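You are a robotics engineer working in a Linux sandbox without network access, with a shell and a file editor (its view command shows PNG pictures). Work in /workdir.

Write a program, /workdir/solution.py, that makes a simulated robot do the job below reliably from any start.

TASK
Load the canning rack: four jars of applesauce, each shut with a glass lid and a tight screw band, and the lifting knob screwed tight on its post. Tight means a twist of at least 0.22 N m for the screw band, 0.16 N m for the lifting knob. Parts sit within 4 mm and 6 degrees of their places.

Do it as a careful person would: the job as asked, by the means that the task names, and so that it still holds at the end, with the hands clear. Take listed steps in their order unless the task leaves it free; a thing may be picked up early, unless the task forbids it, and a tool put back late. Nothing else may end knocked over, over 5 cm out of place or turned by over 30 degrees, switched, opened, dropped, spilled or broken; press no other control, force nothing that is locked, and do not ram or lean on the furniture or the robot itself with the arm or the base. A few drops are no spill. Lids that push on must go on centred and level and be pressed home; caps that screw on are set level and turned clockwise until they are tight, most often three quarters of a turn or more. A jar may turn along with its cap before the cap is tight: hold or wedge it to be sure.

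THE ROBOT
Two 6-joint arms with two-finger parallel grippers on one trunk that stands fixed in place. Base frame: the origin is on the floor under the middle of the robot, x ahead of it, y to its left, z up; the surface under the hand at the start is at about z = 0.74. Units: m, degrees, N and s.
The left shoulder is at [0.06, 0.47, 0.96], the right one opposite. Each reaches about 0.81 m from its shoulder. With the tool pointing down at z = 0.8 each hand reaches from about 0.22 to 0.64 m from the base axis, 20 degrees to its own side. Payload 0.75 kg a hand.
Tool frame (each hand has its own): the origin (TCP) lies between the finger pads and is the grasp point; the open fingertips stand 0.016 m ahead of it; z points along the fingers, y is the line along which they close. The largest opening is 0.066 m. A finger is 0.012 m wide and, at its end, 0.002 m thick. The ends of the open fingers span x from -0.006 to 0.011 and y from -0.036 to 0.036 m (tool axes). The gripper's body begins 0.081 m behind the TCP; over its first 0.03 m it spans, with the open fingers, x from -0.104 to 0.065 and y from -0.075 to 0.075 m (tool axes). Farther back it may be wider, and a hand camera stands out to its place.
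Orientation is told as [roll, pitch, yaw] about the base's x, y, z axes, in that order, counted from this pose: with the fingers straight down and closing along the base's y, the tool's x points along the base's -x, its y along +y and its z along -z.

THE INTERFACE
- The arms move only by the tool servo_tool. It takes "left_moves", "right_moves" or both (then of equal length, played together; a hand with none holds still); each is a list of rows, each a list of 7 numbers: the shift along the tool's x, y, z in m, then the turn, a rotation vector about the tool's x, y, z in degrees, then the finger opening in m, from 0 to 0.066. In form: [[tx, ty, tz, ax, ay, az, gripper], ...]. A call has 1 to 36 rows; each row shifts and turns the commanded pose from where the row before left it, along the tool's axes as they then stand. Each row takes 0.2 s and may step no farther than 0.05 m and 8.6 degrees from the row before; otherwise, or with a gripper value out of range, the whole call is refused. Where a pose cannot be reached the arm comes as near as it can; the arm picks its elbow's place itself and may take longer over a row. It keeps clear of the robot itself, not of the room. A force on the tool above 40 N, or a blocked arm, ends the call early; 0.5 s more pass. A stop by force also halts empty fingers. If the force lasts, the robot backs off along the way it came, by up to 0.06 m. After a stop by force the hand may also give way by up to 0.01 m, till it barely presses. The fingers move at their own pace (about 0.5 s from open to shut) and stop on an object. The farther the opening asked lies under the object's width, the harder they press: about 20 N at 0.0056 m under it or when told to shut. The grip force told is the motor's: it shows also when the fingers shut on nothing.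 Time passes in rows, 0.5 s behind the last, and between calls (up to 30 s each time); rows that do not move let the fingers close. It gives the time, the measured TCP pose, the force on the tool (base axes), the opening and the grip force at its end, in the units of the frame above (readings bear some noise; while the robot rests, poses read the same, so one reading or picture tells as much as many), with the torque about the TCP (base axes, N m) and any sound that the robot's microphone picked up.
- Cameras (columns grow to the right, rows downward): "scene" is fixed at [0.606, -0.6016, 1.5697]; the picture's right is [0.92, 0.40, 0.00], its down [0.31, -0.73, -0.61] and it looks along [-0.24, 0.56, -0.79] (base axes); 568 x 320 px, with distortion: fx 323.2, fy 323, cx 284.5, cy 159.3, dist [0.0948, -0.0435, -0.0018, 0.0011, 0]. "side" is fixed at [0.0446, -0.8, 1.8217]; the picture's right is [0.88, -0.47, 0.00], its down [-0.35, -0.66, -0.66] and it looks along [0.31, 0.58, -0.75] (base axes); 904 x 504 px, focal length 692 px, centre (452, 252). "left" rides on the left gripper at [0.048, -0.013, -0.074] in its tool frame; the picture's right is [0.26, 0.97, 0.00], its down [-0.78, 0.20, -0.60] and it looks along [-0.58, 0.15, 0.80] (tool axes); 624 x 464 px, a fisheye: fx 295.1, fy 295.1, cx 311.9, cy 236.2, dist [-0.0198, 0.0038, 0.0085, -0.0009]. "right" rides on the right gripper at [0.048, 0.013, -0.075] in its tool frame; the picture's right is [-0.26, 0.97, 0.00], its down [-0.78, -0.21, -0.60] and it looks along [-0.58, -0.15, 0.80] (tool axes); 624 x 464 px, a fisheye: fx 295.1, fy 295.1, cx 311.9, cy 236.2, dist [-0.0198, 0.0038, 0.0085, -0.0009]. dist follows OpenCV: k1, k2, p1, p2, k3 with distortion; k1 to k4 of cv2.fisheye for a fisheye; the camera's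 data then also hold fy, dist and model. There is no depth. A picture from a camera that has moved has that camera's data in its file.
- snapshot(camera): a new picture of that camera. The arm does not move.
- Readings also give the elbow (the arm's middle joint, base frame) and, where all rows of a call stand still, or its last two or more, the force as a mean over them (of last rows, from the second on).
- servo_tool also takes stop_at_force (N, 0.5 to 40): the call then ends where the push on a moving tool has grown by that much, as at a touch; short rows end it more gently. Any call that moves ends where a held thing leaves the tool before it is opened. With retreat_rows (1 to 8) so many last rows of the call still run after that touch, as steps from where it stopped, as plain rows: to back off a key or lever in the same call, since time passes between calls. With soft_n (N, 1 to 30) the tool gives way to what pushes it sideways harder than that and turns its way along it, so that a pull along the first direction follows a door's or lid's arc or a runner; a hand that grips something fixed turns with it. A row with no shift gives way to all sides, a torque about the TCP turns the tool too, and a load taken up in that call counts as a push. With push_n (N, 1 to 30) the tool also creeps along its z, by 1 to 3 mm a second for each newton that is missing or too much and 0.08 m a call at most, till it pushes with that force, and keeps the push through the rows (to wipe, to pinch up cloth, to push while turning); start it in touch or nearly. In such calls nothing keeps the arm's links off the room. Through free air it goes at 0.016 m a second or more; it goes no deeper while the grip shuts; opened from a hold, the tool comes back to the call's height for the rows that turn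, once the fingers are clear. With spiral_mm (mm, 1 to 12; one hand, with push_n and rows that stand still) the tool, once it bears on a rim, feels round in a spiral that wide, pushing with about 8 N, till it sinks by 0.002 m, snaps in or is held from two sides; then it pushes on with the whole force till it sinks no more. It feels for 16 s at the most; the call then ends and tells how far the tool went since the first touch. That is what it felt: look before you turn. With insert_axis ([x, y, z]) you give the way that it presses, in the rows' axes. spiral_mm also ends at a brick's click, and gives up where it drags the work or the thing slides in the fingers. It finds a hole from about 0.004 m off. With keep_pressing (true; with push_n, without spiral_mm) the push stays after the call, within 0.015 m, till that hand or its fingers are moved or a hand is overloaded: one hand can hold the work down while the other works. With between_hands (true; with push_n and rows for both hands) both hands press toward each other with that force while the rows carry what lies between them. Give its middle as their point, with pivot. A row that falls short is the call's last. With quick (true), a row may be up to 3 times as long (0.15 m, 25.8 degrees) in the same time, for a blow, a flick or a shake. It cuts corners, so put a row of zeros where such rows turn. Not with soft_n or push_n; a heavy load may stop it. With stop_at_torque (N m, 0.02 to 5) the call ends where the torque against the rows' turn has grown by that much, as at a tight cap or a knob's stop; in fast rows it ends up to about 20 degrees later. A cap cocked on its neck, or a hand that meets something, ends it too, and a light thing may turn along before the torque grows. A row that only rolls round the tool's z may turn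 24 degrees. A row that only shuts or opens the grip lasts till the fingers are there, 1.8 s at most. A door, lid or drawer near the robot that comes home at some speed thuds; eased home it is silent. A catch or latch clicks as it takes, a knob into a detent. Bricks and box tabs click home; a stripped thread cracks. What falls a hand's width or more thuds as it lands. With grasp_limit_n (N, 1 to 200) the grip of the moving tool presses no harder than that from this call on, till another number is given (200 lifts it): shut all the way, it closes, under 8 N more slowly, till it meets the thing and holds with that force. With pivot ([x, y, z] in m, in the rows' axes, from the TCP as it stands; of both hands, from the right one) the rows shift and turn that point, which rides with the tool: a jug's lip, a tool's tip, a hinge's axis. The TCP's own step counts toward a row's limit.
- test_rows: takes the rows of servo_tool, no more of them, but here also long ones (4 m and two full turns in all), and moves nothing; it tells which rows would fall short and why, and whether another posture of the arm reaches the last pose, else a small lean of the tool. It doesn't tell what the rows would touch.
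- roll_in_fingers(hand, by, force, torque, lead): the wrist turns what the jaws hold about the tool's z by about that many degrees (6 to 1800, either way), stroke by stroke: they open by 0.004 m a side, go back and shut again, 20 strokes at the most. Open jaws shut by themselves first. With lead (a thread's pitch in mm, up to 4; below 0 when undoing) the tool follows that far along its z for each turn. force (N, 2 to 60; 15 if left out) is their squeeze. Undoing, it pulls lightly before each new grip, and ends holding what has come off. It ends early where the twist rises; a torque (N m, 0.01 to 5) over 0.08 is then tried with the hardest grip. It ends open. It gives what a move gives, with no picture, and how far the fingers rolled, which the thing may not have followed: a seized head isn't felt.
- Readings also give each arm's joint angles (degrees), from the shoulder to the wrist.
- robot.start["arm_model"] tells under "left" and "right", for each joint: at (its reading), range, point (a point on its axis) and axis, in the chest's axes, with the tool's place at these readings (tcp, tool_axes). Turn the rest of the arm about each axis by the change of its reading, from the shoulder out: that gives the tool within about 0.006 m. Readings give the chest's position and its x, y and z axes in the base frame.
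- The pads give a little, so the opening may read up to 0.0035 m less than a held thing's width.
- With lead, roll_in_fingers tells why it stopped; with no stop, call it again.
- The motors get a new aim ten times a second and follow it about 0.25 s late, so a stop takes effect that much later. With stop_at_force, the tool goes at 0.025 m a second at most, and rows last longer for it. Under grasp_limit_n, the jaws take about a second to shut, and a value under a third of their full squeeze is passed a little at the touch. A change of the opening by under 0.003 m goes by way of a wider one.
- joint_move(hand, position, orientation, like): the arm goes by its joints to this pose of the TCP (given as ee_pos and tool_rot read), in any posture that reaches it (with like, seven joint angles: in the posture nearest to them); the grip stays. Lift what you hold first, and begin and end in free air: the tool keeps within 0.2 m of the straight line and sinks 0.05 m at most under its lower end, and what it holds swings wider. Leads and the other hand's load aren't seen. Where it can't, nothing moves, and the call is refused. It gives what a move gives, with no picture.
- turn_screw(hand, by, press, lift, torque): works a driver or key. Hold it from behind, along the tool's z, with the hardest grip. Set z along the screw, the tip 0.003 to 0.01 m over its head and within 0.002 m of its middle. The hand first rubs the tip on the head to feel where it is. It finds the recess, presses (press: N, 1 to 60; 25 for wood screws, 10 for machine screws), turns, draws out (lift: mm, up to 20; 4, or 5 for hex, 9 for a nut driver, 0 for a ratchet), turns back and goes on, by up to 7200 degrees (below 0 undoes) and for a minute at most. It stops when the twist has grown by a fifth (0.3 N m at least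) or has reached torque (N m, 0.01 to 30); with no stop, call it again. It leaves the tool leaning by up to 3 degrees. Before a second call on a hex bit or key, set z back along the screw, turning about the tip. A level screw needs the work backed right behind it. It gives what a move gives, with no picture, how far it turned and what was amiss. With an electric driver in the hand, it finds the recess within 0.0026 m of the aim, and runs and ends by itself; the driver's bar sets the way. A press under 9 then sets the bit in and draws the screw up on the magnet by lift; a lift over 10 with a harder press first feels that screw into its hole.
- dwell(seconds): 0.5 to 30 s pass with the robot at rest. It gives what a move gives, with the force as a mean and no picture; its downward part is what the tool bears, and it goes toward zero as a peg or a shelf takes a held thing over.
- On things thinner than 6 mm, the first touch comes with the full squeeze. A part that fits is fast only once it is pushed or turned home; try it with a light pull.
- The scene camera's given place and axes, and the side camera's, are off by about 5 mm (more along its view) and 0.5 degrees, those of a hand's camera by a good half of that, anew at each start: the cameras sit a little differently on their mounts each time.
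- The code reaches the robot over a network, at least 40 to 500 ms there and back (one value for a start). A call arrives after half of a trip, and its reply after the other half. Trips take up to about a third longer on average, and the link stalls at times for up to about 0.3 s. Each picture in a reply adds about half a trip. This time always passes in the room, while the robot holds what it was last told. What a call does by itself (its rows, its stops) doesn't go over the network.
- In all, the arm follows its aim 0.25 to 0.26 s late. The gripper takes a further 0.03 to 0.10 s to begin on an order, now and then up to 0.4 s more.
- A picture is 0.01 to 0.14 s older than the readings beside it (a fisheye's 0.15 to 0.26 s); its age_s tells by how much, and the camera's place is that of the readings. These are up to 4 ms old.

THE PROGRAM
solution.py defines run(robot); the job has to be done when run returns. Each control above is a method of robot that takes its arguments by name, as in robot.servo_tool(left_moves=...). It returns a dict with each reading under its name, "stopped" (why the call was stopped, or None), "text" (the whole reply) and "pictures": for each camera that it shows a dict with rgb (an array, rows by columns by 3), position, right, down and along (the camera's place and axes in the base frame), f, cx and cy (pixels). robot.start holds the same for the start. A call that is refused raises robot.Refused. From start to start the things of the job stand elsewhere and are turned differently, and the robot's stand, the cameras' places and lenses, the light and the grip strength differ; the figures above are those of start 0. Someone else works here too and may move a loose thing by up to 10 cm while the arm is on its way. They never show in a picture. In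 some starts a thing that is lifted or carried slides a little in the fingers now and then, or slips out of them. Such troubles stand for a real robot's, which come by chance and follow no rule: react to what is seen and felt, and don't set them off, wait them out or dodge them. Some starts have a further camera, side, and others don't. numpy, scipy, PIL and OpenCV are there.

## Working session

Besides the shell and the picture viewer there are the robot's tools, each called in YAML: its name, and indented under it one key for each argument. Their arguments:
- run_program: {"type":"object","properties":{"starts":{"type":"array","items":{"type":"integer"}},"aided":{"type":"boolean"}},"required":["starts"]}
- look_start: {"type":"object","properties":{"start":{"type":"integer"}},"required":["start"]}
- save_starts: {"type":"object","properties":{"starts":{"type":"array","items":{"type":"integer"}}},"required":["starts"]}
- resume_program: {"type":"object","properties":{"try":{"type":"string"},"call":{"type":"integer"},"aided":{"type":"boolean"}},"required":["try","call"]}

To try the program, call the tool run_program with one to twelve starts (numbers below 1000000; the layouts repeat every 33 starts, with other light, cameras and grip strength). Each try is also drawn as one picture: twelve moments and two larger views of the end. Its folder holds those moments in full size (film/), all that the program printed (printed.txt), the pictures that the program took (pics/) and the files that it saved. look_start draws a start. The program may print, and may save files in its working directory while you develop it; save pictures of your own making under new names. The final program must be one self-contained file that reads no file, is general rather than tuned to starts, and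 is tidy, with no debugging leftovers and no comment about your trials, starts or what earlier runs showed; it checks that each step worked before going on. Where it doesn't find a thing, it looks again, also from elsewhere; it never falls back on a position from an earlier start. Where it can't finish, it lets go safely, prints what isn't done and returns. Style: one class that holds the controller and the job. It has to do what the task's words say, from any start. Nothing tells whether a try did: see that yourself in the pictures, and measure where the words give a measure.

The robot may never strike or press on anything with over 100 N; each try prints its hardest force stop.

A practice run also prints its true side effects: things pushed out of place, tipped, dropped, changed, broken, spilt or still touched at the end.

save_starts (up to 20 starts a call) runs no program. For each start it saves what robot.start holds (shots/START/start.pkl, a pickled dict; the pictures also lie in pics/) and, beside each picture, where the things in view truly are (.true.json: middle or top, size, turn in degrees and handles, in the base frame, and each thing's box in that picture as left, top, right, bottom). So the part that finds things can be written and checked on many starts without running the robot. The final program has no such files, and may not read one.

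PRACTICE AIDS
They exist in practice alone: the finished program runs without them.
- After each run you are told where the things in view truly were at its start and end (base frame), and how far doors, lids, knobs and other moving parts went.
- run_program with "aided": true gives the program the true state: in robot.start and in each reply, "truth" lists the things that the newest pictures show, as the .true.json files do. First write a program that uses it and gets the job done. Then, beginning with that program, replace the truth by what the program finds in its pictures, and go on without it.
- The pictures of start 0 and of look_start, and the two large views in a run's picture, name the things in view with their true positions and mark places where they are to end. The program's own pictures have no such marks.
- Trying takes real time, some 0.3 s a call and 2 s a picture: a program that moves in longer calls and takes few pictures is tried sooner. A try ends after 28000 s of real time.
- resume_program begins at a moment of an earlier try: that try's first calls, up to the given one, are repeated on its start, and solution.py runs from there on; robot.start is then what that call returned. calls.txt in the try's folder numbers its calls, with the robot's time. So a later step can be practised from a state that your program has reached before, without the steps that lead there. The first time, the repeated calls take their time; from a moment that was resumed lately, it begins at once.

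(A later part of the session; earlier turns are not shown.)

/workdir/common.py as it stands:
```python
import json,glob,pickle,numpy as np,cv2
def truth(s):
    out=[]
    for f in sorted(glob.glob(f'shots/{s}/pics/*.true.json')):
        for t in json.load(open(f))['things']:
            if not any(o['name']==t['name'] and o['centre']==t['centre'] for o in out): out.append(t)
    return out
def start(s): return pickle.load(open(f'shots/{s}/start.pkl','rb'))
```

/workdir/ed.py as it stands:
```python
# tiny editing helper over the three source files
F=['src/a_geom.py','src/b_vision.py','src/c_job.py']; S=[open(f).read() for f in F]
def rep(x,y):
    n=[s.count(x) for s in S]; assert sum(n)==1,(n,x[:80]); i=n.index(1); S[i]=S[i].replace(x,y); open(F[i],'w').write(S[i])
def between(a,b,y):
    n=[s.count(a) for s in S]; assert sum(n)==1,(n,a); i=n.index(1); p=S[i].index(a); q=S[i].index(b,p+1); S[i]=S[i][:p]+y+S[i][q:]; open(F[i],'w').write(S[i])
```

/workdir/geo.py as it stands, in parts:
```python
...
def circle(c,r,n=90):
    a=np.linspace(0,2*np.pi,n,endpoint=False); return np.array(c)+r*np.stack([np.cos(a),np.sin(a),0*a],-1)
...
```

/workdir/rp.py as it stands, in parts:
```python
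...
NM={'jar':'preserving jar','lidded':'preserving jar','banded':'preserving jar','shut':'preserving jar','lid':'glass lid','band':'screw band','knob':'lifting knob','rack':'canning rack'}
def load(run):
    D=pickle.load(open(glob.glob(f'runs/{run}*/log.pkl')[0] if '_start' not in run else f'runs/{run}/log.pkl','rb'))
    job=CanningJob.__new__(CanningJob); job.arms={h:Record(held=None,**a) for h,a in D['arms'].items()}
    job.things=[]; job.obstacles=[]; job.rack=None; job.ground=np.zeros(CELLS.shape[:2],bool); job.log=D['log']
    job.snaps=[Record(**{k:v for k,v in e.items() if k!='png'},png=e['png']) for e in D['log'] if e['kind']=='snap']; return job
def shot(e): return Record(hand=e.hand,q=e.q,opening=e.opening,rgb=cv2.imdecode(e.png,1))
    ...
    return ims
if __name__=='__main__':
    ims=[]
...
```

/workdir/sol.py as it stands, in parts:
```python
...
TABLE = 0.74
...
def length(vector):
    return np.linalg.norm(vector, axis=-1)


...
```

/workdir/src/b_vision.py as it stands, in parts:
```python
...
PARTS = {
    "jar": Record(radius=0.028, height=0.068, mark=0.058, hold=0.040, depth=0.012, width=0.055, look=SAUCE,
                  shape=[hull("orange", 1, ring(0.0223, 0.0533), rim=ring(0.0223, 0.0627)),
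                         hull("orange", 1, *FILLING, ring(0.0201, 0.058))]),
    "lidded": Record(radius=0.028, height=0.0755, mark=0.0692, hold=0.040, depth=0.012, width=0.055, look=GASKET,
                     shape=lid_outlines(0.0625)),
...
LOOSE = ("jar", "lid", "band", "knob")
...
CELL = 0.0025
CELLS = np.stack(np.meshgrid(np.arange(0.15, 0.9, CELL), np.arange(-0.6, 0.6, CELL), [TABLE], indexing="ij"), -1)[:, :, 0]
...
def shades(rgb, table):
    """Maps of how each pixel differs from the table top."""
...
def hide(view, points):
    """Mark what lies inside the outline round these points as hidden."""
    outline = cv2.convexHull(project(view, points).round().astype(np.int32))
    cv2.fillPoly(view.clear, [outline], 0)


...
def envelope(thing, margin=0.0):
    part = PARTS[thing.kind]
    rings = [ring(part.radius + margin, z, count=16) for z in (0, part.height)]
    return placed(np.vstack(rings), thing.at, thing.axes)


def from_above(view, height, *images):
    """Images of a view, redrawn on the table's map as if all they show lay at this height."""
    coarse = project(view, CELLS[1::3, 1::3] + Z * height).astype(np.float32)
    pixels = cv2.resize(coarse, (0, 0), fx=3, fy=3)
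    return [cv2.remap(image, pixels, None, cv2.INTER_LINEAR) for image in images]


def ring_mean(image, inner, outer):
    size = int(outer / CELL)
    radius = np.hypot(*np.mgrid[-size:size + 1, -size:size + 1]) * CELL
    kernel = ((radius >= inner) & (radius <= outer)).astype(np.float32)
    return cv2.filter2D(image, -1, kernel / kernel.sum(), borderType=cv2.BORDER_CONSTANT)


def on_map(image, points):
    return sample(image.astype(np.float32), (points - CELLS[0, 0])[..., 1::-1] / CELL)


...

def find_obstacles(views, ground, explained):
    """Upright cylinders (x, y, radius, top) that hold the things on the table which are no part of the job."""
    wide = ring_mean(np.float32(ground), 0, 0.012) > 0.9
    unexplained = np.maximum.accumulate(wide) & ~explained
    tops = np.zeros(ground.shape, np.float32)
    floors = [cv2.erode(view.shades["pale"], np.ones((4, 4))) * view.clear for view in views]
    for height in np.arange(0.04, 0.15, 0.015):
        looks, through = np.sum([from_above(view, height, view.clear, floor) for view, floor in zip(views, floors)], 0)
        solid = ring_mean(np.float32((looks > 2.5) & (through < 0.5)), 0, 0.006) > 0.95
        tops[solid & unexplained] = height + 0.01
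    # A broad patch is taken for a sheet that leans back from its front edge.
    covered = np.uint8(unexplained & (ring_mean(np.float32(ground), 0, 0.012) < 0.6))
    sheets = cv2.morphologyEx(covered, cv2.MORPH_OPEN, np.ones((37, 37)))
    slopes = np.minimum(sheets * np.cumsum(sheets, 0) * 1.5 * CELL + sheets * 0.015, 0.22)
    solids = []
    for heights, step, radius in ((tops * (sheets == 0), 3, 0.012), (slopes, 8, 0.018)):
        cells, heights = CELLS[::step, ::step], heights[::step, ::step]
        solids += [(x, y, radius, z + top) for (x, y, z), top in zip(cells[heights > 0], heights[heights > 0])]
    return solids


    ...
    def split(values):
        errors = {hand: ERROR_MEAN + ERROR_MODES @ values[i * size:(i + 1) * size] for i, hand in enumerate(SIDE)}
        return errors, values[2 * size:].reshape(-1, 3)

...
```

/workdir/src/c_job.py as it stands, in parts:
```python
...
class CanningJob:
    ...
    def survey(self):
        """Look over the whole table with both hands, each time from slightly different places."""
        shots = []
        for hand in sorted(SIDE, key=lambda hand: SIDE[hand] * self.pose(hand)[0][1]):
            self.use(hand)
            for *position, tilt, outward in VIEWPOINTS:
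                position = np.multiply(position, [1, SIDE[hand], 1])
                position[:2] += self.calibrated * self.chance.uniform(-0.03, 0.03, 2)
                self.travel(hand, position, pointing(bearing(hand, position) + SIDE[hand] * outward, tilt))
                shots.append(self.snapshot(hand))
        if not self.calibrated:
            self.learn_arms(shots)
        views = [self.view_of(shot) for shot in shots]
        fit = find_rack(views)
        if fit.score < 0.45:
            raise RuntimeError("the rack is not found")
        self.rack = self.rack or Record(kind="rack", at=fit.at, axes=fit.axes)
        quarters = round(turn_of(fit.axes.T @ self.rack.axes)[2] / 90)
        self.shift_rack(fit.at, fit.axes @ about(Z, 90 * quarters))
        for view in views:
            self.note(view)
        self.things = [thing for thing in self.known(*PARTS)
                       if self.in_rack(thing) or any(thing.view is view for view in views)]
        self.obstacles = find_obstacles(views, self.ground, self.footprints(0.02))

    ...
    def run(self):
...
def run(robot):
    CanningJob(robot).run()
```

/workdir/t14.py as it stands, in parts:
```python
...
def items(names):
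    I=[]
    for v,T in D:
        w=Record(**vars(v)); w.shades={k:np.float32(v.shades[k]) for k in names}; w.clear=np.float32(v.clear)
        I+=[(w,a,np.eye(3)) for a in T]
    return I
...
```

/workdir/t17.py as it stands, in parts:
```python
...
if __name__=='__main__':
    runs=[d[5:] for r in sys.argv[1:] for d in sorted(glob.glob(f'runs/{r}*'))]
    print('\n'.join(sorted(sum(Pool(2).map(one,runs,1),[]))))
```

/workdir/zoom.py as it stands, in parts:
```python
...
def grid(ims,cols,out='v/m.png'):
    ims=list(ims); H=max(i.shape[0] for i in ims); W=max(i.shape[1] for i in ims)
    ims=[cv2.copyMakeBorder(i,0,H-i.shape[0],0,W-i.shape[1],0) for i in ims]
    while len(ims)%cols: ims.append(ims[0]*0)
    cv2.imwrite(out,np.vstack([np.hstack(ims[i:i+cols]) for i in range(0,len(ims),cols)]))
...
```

run_program:
  starts: [0,10,30,5,17,23]
  aided: true

```text
start 0: the program ran to its end; ended at 69 s after 36 calls; force stops 0; side effects: none; picture: runs/025_start0/film.png
truly, at the start (base frame, m): canning rack middle [0.555, -0.006, 0.798], turned -89.0 degrees; preserving jar middle [0.496, 0.164, 0.774], turned 93.0 degrees; glass lid middle [0.356, -0.13, 0.754], turned 86.0 degrees; preserving jar middle [0.48, 0.255, 0.774], turned -150.0 degrees; glass lid middle [0.361, -0.336, 0.746], turned 152.0 degrees; preserving jar middle [0.593, 0.189, 0.774], turned -144.0 degrees; glass lid middle [0.531, -0.169, 0.754], turned -123.0 degrees; preserving jar middle [0.369, 0.179, 0.774], turned -113.0 degrees; glass lid middle [0.625, -0.167, 0.754], turned 90.0 degrees; screw band middle [0.323, -0.257, 0.75], turned -94.0 degrees; screw band middle [0.44, -0.27, 0.75], turned 87.0 degrees; screw band middle [0.529, -0.271, 0.75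], turned -31.0 degrees; screw band middle [0.616, -0.288, 0.75], turned -93.0 degrees; lifting knob middle [0.367, -0.038, 0.757], turned 3.0 degrees; lid board middle [0.508, -0.167, 0.744], turned 90.0 degrees; gear head middle [0.448, -0.385, 0.766], turned -90.0 degrees
truly, at the end (base frame, m): canning rack middle [0.555, -0.006, 0.798], turned -89.0 degrees; preserving jar middle [0.496, 0.164, 0.774], turned 93.0 degrees; glass lid middle [0.356, -0.13, 0.754], turned 86.0 degrees; preserving jar middle [0.48, 0.255, 0.774], turned -150.0 degrees; glass lid middle [0.361, -0.336, 0.746], turned 152.0 degrees; preserving jar middle [0.593, 0.189, 0.774], turned -144.0 degrees; glass lid middle [0.531, -0.169, 0.754], turned -123.0 degrees; preserving jar middle [0.369, 0.179, 0.774], turned -113.0 degrees; glass lid middle [0.625, -0.167, 0.754], turned 90.0 degrees; screw band middle [0.323, -0.257, 0.75], turned -94.0 degrees; screw band middle [0.44, -0.27, 0.75], turned 87.0 degrees; screw band middle [0.529, -0.271, 0.75], turned -31.0 degrees; screw band middle [0.616, -0.288, 0.75], turned -93.0 degrees; lifting knob middle [0.367, -0.038, 0.757], turned 3.0 degrees; lid board middle [0.508, -0.167, 0.744], turned 90.0 degrees; gear head middle [0.448, -0.385, 0.766], turned -90.0 degrees
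END ['4 jars are not shut and loaded', 'the knob is not tight'] calls 36 pics 16 t 68.3

start 10: the program ran to its end; ended at 74 s after 36 calls; force stops 0; side effects: none; picture: runs/025_start10/film.png
truly, at the start (base frame, m): canning rack middle [0.54, 0.099, 0.798], turned -86.0 degrees; preserving jar middle [0.376, 0.29, 0.774], turned -169.0 degrees; glass lid middle [0.34, 0.005, 0.746], turned -136.0 degrees; preserving jar middle [0.387, 0.399, 0.774], turned 142.0 degrees; glass lid middle [0.335, -0.265, 0.746], turned -97.0 degrees; preserving jar middle [0.637, 0.33, 0.774], turned -179.0 degrees; glass lid middle [0.367, 0.095, 0.746], turned -128.0 degrees; preserving jar middle [0.536, 0.263, 0.774], turned -85.0 degrees; glass lid middle [0.625, -0.067, 0.754], turned 90.0 degrees; screw band middle [0.362, -0.185, 0.75], turned 80.0 degrees; screw band middle [0.452, -0.191, 0.75], turned -41.0 degrees; screw band middle [0.547, -0.203, 0.75], turned 102.0 degrees; screw band middle [0.636, -0.239, 0.75], turned 169.0 degrees; lifting knob middle [0.343, 0.186, 0.757], turned 21.0 degrees; gear head middle [0.448, -0.285, 0.766], turned -90.0 degrees; lid board middle [0.508, -0.067, 0.744], turned 90.0 degrees
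truly, at the end (base frame, m): canning rack middle [0.54, 0.099, 0.798], turned -86.0 degrees; preserving jar middle [0.376, 0.29, 0.774], turned -169.0 degrees; glass lid middle [0.34, 0.005, 0.746], turned -136.0 degrees; preserving jar middle [0.387, 0.399, 0.774], turned 142.0 degrees; glass lid middle [0.335, -0.265, 0.746], turned -97.0 degrees; preserving jar middle [0.637, 0.33, 0.774], turned -179.0 degrees; glass lid middle [0.367, 0.095, 0.746], turned -128.0 degrees; preserving jar middle [0.536, 0.263, 0.774], turned -85.0 degrees; glass lid middle [0.625, -0.067, 0.754], turned 90.0 degrees; screw band middle [0.362, -0.185, 0.75], turned 80.0 degrees; screw band middle [0.452, -0.191, 0.75], turned -41.0 degrees; screw band middle [0.547, -0.203, 0.75], turned 102.0 degrees; screw band middle [0.636, -0.239, 0.75], turned 169.0 degrees; lifting knob middle [0.343, 0.186, 0.757], turned 21.0 degrees; drive rod middle [0.373, -0.575, 0.787], turned 90.0 degrees; mashing paddle middle [0.406, -0.368, 0.757], turned 110.0 degrees
END ['4 jars are not shut and loaded', 'the knob is not tight'] calls 36 pics 16 t 73.8

start 30: the program ran to its end; ended at 67 s after 36 calls; force stops 0; side effects: none; picture: runs/025_start30/film.png
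truly, at the start (base frame, m): canning rack middle [0.469, -0.047, 0.798], turned -91.0 degrees; preserving jar middle [0.422, 0.118, 0.774], turned 97.0 degrees; glass lid middle [0.35, -0.223, 0.754], turned 87.0 degrees; preserving jar middle [0.307, 0.147, 0.774], turned -145.0 degrees; glass lid middle [0.415, -0.209, 0.754], turned 89.0 degrees; preserving jar middle [0.595, 0.131, 0.774], turned -140.0 degrees; glass lid middle [0.493, -0.21, 0.754], turned 89.0 degrees; preserving jar middle [0.445, 0.215, 0.774], turned -113.0 degrees; glass lid middle [0.598, -0.211, 0.754], turned 90.0 degrees; screw band middle [0.319, -0.338, 0.75], turned -16.0 degrees; screw band middle [0.408, -0.326, 0.75], turned 104.0 degrees; screw band middle [0.49, -0.32, 0.75], turned 85.0 degrees; screw band middle [0.721, -0.243, 0.75], turned -166.0 degrees; lifting knob middle [0.281, -0.122, 0.757], turned -40.0 degrees; lid board middle [0.454, -0.21, 0.744], turned 89.0 degrees; gear head middle [0.398, -0.435, 0.766], turned -90.0 degrees
truly, at the end (base frame, m): canning rack middle [0.469, -0.047, 0.798], turned -91.0 degrees; preserving jar middle [0.422, 0.118, 0.774], turned 97.0 degrees; glass lid middle [0.35, -0.223, 0.754], turned 87.0 degrees; preserving jar middle [0.307, 0.147, 0.774], turned -145.0 degrees; glass lid middle [0.415, -0.209, 0.754], turned 89.0 degrees; preserving jar middle [0.595, 0.131, 0.774], turned -140.0 degrees; glass lid middle [0.493, -0.21, 0.754], turned 89.0 degrees; preserving jar middle [0.445, 0.215, 0.774], turned -113.0 degrees; glass lid middle [0.598, -0.211, 0.754], turned 90.0 degrees; screw band middle [0.319, -0.338, 0.75], turned -16.0 degrees; screw band middle [0.408, -0.326, 0.75], turned 104.0 degrees;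 screw band middle [0.49, -0.32, 0.75], turned 85.0 degrees; screw band middle [0.721, -0.243, 0.75], turned -166.0 degrees; lifting knob middle [0.281, -0.122, 0.757], turned -40.0 degrees; lid board middle [0.454, -0.21, 0.744], turned 89.0 degrees; gear head middle [0.398, -0.435, 0.766], turned -90.0 degrees
END ['4 jars are not shut and loaded', 'the knob is not tight'] calls 36 pics 16 t 66.9

start 5: the program ran to its end; ended at 67 s after 36 calls; force stops 0; side effects: none; picture: runs/025_start5/film.png
truly, at the start (base frame, m): canning rack middle [0.475, 0.066, 0.798], turned -89.0 degrees; preserving jar middle [0.29, 0.061, 0.774], turned 56.0 degrees; glass lid middle [0.296, -0.072, 0.748], turned -146.0 degrees; preserving jar middle [0.314, 0.232, 0.774], turned -9.0 degrees; glass lid middle [0.3, -0.209, 0.746], turned -81.0 degrees; preserving jar middle [0.48, 0.248, 0.774], turned 120.0 degrees; glass lid middle [0.412, -0.113, 0.754], turned 176.0 degrees; preserving jar middle [0.585, 0.313, 0.774], turned -167.0 degrees; glass lid middle [0.587, -0.146, 0.754], turned 34.0 degrees; screw band middle [0.32, -0.322, 0.75], turned 38.0 degrees; screw band middle [0.386, -0.229, 0.75], turned -91.0 degrees; screw band middle [0.489, -0.212, 0.75], turned 106.0 degrees; screw band middle [0.674, -0.25, 0.75], turned -129.0 degrees; lifting knob middle [0.317, 0.14, 0.757], turned -28.0 degrees; gear head middle [0.398, -0.335, 0.766], turned -90.0 degrees; motor unit middle [0.508, -0.33, 0.8], turned -90.0 degrees
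truly, at the end (base frame, m): canning rack middle [0.475, 0.066, 0.798], turned -89.0 degrees; preserving jar middle [0.29, 0.061, 0.774], turned 56.0 degrees; glass lid middle [0.296, -0.072, 0.748], turned -146.0 degrees; preserving jar middle [0.314, 0.232, 0.774], turned -9.0 degrees; glass lid middle [0.3, -0.209, 0.746], turned -81.0 degrees; preserving jar middle [0.48, 0.248, 0.774], turned 120.0 degrees; glass lid middle [0.412, -0.113, 0.754], turned 176.0 degrees; preserving jar middle [0.585, 0.313, 0.774], turned -167.0 degrees; glass lid middle [0.587, -0.146, 0.754], turned 34.0 degrees; screw band middle [0.32, -0.322, 0.75], turned 38.0 degrees; screw band middle [0.386, -0.229, 0.75], turned -91.0 degrees; screw band middle [0.489, -0.212, 0.75], turned 106.0 degrees; screw band middle [0.674, -0.25, 0.75], turned -129.0 degrees; lifting knob middle [0.317, 0.14, 0.757], turned -28.0 degrees; lid board middle [0.46, -0.121, 0.744], turned 90.0 degrees; gear head middle [0.398, -0.335, 0.766], turned -90.0 degrees
END ['4 jars are not shut and loaded', 'the knob is not tight'] calls 36 pics 16 t 67.1

start 17: the program ran to its end; ended at 71 s after 36 calls; force stops 0; side effects: none; picture: runs/025_start17/film.png
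truly, at the start (base frame, m): canning rack middle [0.495, -0.049, 0.798], turned -89.0 degrees; preserving jar middle [0.439, 0.205, 0.774], turned -149.0 degrees; glass lid middle [0.409, -0.308, 0.746], turned 154.0 degrees; preserving jar middle [0.321, 0.19, 0.774], turned 121.0 degrees; glass lid middle [0.292, -0.169, 0.753], turned -45.0 degrees; preserving jar middle [0.536, 0.121, 0.774], turned -127.0 degrees; glass lid middle [0.404, -0.206, 0.754], turned -172.0 degrees; preserving jar middle [0.618, 0.213, 0.774], turned 115.0 degrees; glass lid middle [0.556, -0.206, 0.754], turned 91.0 degrees; screw band middle [0.282, -0.362, 0.75], turned 79.0 degrees; screw band middle [0.307, 0.034, 0.75], turned -130.0 degrees; screw band middle [0.527, -0.337, 0.75], turned -120.0 degrees; screw band middle [0.624, -0.305, 0.75], turned 37.0 degrees; lifting knob middle [0.43, 0.119, 0.757], turned -172.0 degrees; motor unit middle [0.508, -0.43, 0.8], turned -90.0 degrees; gear head middle [0.398, -0.435, 0.766], turned -90.0 degrees
truly, at the end (base frame, m): canning rack middle [0.495, -0.049, 0.798], turned -89.0 degrees; preserving jar middle [0.439, 0.205, 0.774], turned -149.0 degrees; glass lid middle [0.409, -0.308, 0.746], turned 154.0 degrees; preserving jar middle [0.321, 0.19, 0.774], turned 121.0 degrees; glass lid middle [0.292, -0.169, 0.753], turned -45.0 degrees; preserving jar middle [0.536, 0.121, 0.774], turned -127.0 degrees; glass lid middle [0.404, -0.206, 0.754], turned -172.0 degrees; preserving jar middle [0.618, 0.213, 0.774], turned 115.0 degrees; glass lid middle [0.556, -0.206, 0.754], turned 91.0 degrees; screw band middle [0.282, -0.362, 0.75], turned 79.0 degrees; screw band middle [0.307, 0.034, 0.75], turned -130.0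 degrees; screw band middle [0.527, -0.337, 0.75], turned -120.0 degrees; screw band middle [0.624, -0.305, 0.75], turned 37.0 degrees; lifting knob middle [0.43, 0.119, 0.757], turned -172.0 degrees; lid board middle [0.439, -0.207, 0.744], turned 91.0 degrees
END ['4 jars are not shut and loaded', 'the knob is not tight'] calls 36 pics 16 t 71.0

start 23: the program ran to its end; ended at 70 s after 36 calls; force stops 0; side effects: none; picture: runs/025_start23/film.png
truly, at the start (base frame, m): canning rack middle [0.514, 0.023, 0.798], turned -106.0 degrees; preserving jar middle [0.347, 0.279, 0.774], turned -138.0 degrees; glass lid middle [0.341, 0.006, 0.746], turned -170.0 degrees; preserving jar middle [0.328, 0.178, 0.774], turned -27.0 degrees; glass lid middle [0.519, -0.176, 0.754], turned -146.0 degrees; preserving jar middle [0.576, 0.254, 0.774], turned -112.0 degrees; glass lid middle [0.38, -0.178, 0.754], turned -169.0 degrees; preserving jar middle [0.485, 0.237, 0.774], turned -21.0 degrees; glass lid middle [0.62, -0.167, 0.754], turned 150.0 degrees; screw band middle [0.369, -0.276, 0.75], turned -128.0 degrees; screw band middle [0.456, -0.261, 0.75], turned 93.0 degrees; screw band middle [0.564, -0.3, 0.75], turned 106.0 degrees; screw band middle [0.677, -0.258, 0.75], turned 86.0 degrees; lifting knob middle [0.319, 0.086, 0.757], turned 27.0 degrees; gear head middle [0.448, -0.385, 0.766], turned -90.0 degrees; motor unit middle [0.558, -0.38, 0.8], turned -90.0 degrees
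truly, at the end (base frame, m): canning rack middle [0.514, 0.023, 0.798], turned -106.0 degrees; preserving jar middle [0.347, 0.279, 0.774], turned -138.0 degrees; glass lid middle [0.341, 0.006, 0.746], turned -170.0 degrees; preserving jar middle [0.328, 0.178, 0.774], turned -27.0 degrees; glass lid middle [0.519, -0.176, 0.754], turned -146.0 degrees; preserving jar middle [0.576, 0.254, 0.774], turned -112.0 degrees; glass lid middle [0.38, -0.178, 0.754], turned -169.0 degrees; preserving jar middle [0.485, 0.237, 0.774], turned -21.0 degrees; glass lid middle [0.62, -0.167, 0.754], turned 150.0 degrees; screw band middle [0.369, -0.276, 0.75], turned -128.0 degrees; screw band middle [0.456, -0.261, 0.75], turned 93.0 degrees; screw band middle [0.564, -0.3, 0.75], turned 106.0 degrees; screw band middle [0.677, -0.258, 0.75], turned 86.0 degrees; lifting knob middle [0.319, 0.086, 0.757], turned 27.0 degrees; lid board middle [0.488, -0.161, 0.744], turned 90.0 degrees; gear head middle [0.448, -0.385, 0.766], turned -90.0 degrees
END ['4 jars are not shut and loaded', 'the knob is not tight'] calls 36 pics 16 t 69.6
```

```bash
cd /workdir; cat > rs.py <<'E'
# replay the first survey offline: python rs.py 025
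from rp import *
from common import truth
from multiprocessing import Pool
def resurvey(run):
    job=load(run); S=[shot(e) for e in job.snaps[:16]]; it=iter(S)
    job.pose=lambda h:(np.array([0,0.08 if h=='left' else -.2,1]),0); job.use=job.travel=lambda *a:0; job.snapshot=lambda h:next(it)
    job.calibrated=True; job.chance=np.random.default_rng(0); job.knob_on=job.knob_tight=False; job.survey(); return job
def one(run):
    job=resurvey(run); n=int(run.split('start')[1])%33; T=truth(n); s=run[9:]+' '; E=[]
    for t in T:
        k={b:a for a,b in NM.items() if a in LOOSE}.get(t['name'])
        if k:
            d=[length((x.at+x.axes[:,2]*PARTS[k].height/2-t['centre'])[:2]) for x in job.things if x.kind==k]; E.append(min(d+[1])*1000)
        if t['name']==NM['rack']: s+='rack %s '%((job.rack.at-t['centre'])[:2]*1000).round(1)
    s+='n%d err %s sight %s obs %d'%(len(job.things),np.sort(E)[[6,-3,-2,-1]].round(1),sorted(t.sightings for t in job.things)[:4],len(job.obstacles))
    g=job.ground; im=np.dstack([g*60,g*110,g*60]).astype(np.uint8); P=lambda x,y:(int((y+.6)/CELL),int((x-.15)/CELL))
    for x,y,r_,t in sorted(job.obstacles,key=lambda o:o[3]): cv2.circle(im,P(x,y),int(r_/CELL),(0,int(max(0,255-(t-.74)*1500)),255),-1)
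    for t in job.things: cv2.circle(im,P(*t.at[:2]),int(PARTS[t.kind].radius/CELL),dict(jar=(0,160,255),lid=(255,255,0),band=(255,0,255)).get(t.kind,(255,255,255)),1)
    for t in T:
        if t['name'] in('motor unit','gear head'): cv2.circle(im,P(*t['centre'][:2]),10,(255,0,0),1)
    cv2.circle(im,P(*job.rack.at[:2]),41,(255,255,255),1); im=im[::-1,::-1].copy(); cv2.putText(im,run,(3,290),0,.5,(255,255,255))
    return s,im
if __name__=='__main__':
    runs=[d[5:] for r in sys.argv[1:] for d in sorted(glob.glob(f'runs/{r}*'))]
    O=Pool(2).map(one,runs,1); print('\n'.join(o[0] for o in O)); grid([o[1] for o in O],3)
E
time python rs.py 025; grep -h errors runs/025*/ev.txt
```

```text
0 rack [-1.4 -1. ] n12 err [  2.    3.1   3.5 177.7] sight [3, 3, 3, 4] obs 495
10 rack [0.3 0.2] n13 err [1.1 1.6 1.8 7. ] sight [2, 2, 3, 4] obs 433
17 rack [-1.8 -1.2] n13 err [1.9 2.6 3.2 3.7] sight [2, 2, 3, 3] obs 466
23 rack [-1.8 -0.2] n13 err [1.2 1.8 2.  2.3] sight [3, 3, 3, 4] obs 513
30 rack [-0.3 -0.8] n13 err [1.  1.3 1.4 1.6] sight [2, 3, 4, 4] obs 460
5 rack [-0.2  1.1] n13 err [1.  2.4 2.7 3.2] sight [3, 3, 4, 4] obs 553
  36    68   errors ('left', array([-0.6, -0.9,  0.6,  2.2, -0.1,  1.5, -1.4, -0.5, -0.8,  0.1,  0.3])) ('right', array([-0.5, -0.8,  0.5,  1.1,  0.5, -0.6,  0.1, -1.2, -0.8,  0.2, -0.1]))
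  36    74   errors ('left', array([ 1.8, -1. ,  0.4, -5.3, -0.7,  2.6, -3. ,  2.9, -1.2, -0.1, -0.2])) ('right', array([-0.4, -1. ,  0.7,  1.1, -2.2,  2.1, -7.4, -0.7, -0.3, -0.2, -0.1]))
  36    71   errors ('left', array([-0.1, -1. ,  0.5,  0.7,  1.9,  1.2,  4.1,  0.1, -0.2,  0.1, -0.1])) ('right', array([ 1.8, -0.7,  0.4, -6. , -1.3, -3.4, -5.1,  2.7, -2.2, -0.1, -0.2]))
  36    70   errors ('left', array([-0.1, -0.8,  0.6,  0.6,  0.1, -3.6, -0.3, -1.1, -0.7,  0.1,  0.3])) ('right', array([-1.5, -0.9,  0.7,  4.6, -1.7, -4.2, -6.5, -1.6,  0.2, -0.6,  0.2]))
  36    67   errors ('left', array([-0.3, -0.8,  0.4,  1.1,  0.6, -0.3, -0.1, -0.5, -1.9,  0.2,  0.1])) ('right', array([-0.7, -0.8,  0.5,  1.9,  0.4, -1.2,  0.2, -1.1, -0.5, -0.1,  0.1]))
  36    67   errors ('left', array([ 0.9, -1.1,  0.6, -2.2,  1.3, -0.4,  3.6,  1.3, -0. ,  0.1, -0.1])) ('right', array([-1. , -1. ,  0.2,  3.1, -0. ,  1.2, -2.7, -1.8, -1. , -0.4, -0.2]))
real	0m21.669s
user	0m39.628s
sys	0m0.465s
```

View /workdir/v/m.png

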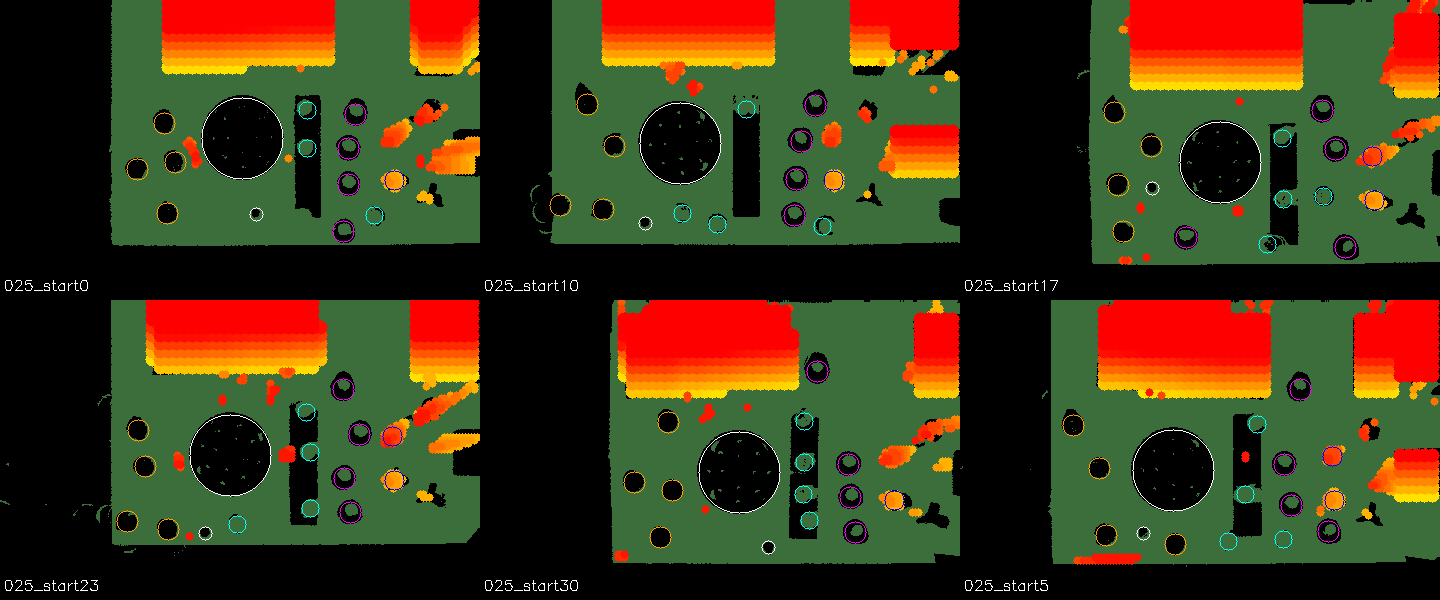

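```bash
cd /workdir; python - <<'E'
from ed import *
between('def find_obstacles','    # A broad patch','''def find_obstacles(views, ground, explained):
    """Upright cylinders (x, y, radius, top) that hold the things on the table which are no part of the job."""
    wide = ring_mean(np.float32(ground), 0, 0.012) > 0.9
    unexplained = np.maximum.accumulate(wide) & ~explained
    tops = np.zeros(ground.shape, np.float32)
    floors = [cv2.erode(view.shades["pale"], np.ones((4, 4))) * view.clear for view in views]
    # A place is solid if no picture shows the table through it, though several ought to.
    for height in np.arange(0.04, 0.15, 0.015):
        looks = through = 0
        for view, floor in zip(views, floors):
            clear, pale = from_above(view, height, view.clear, floor)
            behind = view.eye + (CELLS - view.eye) / (1 - height / (view.eye[2] - TABLE))
            looks, through = looks + clear * on_map(wide, behind), through + pale
        solid = ring_mean(np.float32((looks > 1.5) & (through < 0.5)), 0, 0.006) > 0.95
        tops[solid & unexplained] = height + 0.01
''')
rep('''        self.obstacles = find_obstacles(views''','''        for view, thing in product(views, self.things):
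            hide(view, envelope(thing, 0.004))
        self.obstacles = find_obstacles(views''')
E
time python rs.py 025
```

```text
0 rack [-1.4 -1. ] n12 err [  2.    3.1   3.5 177.7] sight [3, 3, 3, 4] obs 308
10 rack [0.3 0.2] n13 err [1.1 1.6 1.8 7. ] sight [2, 2, 3, 4] obs 351
17 rack [-1.8 -1.2] n13 err [1.9 2.6 3.2 3.7] sight [2, 2, 3, 3] obs 320
23 rack [-1.8 -0.2] n13 err [1.2 1.8 2.  2.3] sight [3, 3, 3, 4] obs 329
30 rack [-0.3 -0.8] n13 err [1.  1.3 1.4 1.6] sight [2, 3, 4, 4] obs 330
5 rack [-0.2  1.1] n13 err [1.  2.4 2.7 3.2] sight [3, 3, 4, 4] obs 413
real	0m25.302s
user	0m46.870s
sys	0m0.400s
```

View /workdir/v/m.png

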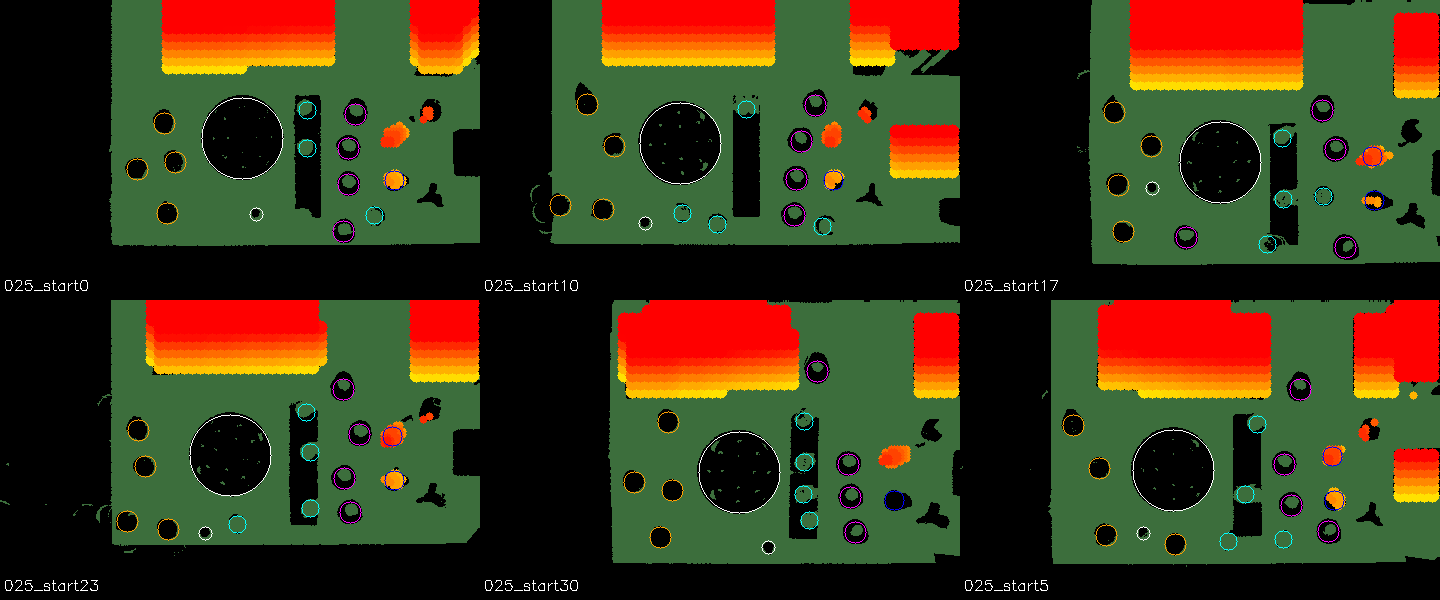

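```bash
cd /workdir; python - <<'E'
from ed import *
rep("clear * on_map(wide, behind)","clear * on_map(table, behind)")
rep("np.arange(0.04, 0.15, 0.015)","np.arange(0.025, 0.15, 0.015)")
rep('''    tops = np.zeros(ground.shape, np.float32)
''','''    table = cv2.morphologyEx(np.uint8(wide), cv2.MORPH_CLOSE, np.ones((35, 35)))
    tops = np.zeros(ground.shape, np.float32)
''')
E
time python rs.py 025; cp v/m.png v/m2.png; python rp.py 025_start0:20,22,24,26,28,30,32,34,36,14,16,18
```

```text
0 rack [-1.4 -1. ] n12 err [  2.    3.1   3.5 177.7] sight [3, 3, 3, 4] obs 337
10 rack [0.3 0.2] n13 err [1.1 1.6 1.8 7. ] sight [2, 2, 3, 4] obs 374
17 rack [-1.8 -1.2] n13 err [1.9 2.6 3.2 3.7] sight [2, 2, 3, 3] obs 382
23 rack [-1.8 -0.2] n13 err [1.2 1.8 2.  2.3] sight [3, 3, 3, 4] obs 371
30 rack [-0.3 -0.8] n13 err [1.  1.3 1.4 1.6] sight [2, 3, 4, 4] obs 404
5 rack [-0.2  1.1] n13 err [1.  2.4 2.7 3.2] sight [3, 3, 4, 4] obs 439
real	0m24.786s
user	0m45.356s
sys	0m0.360s
```

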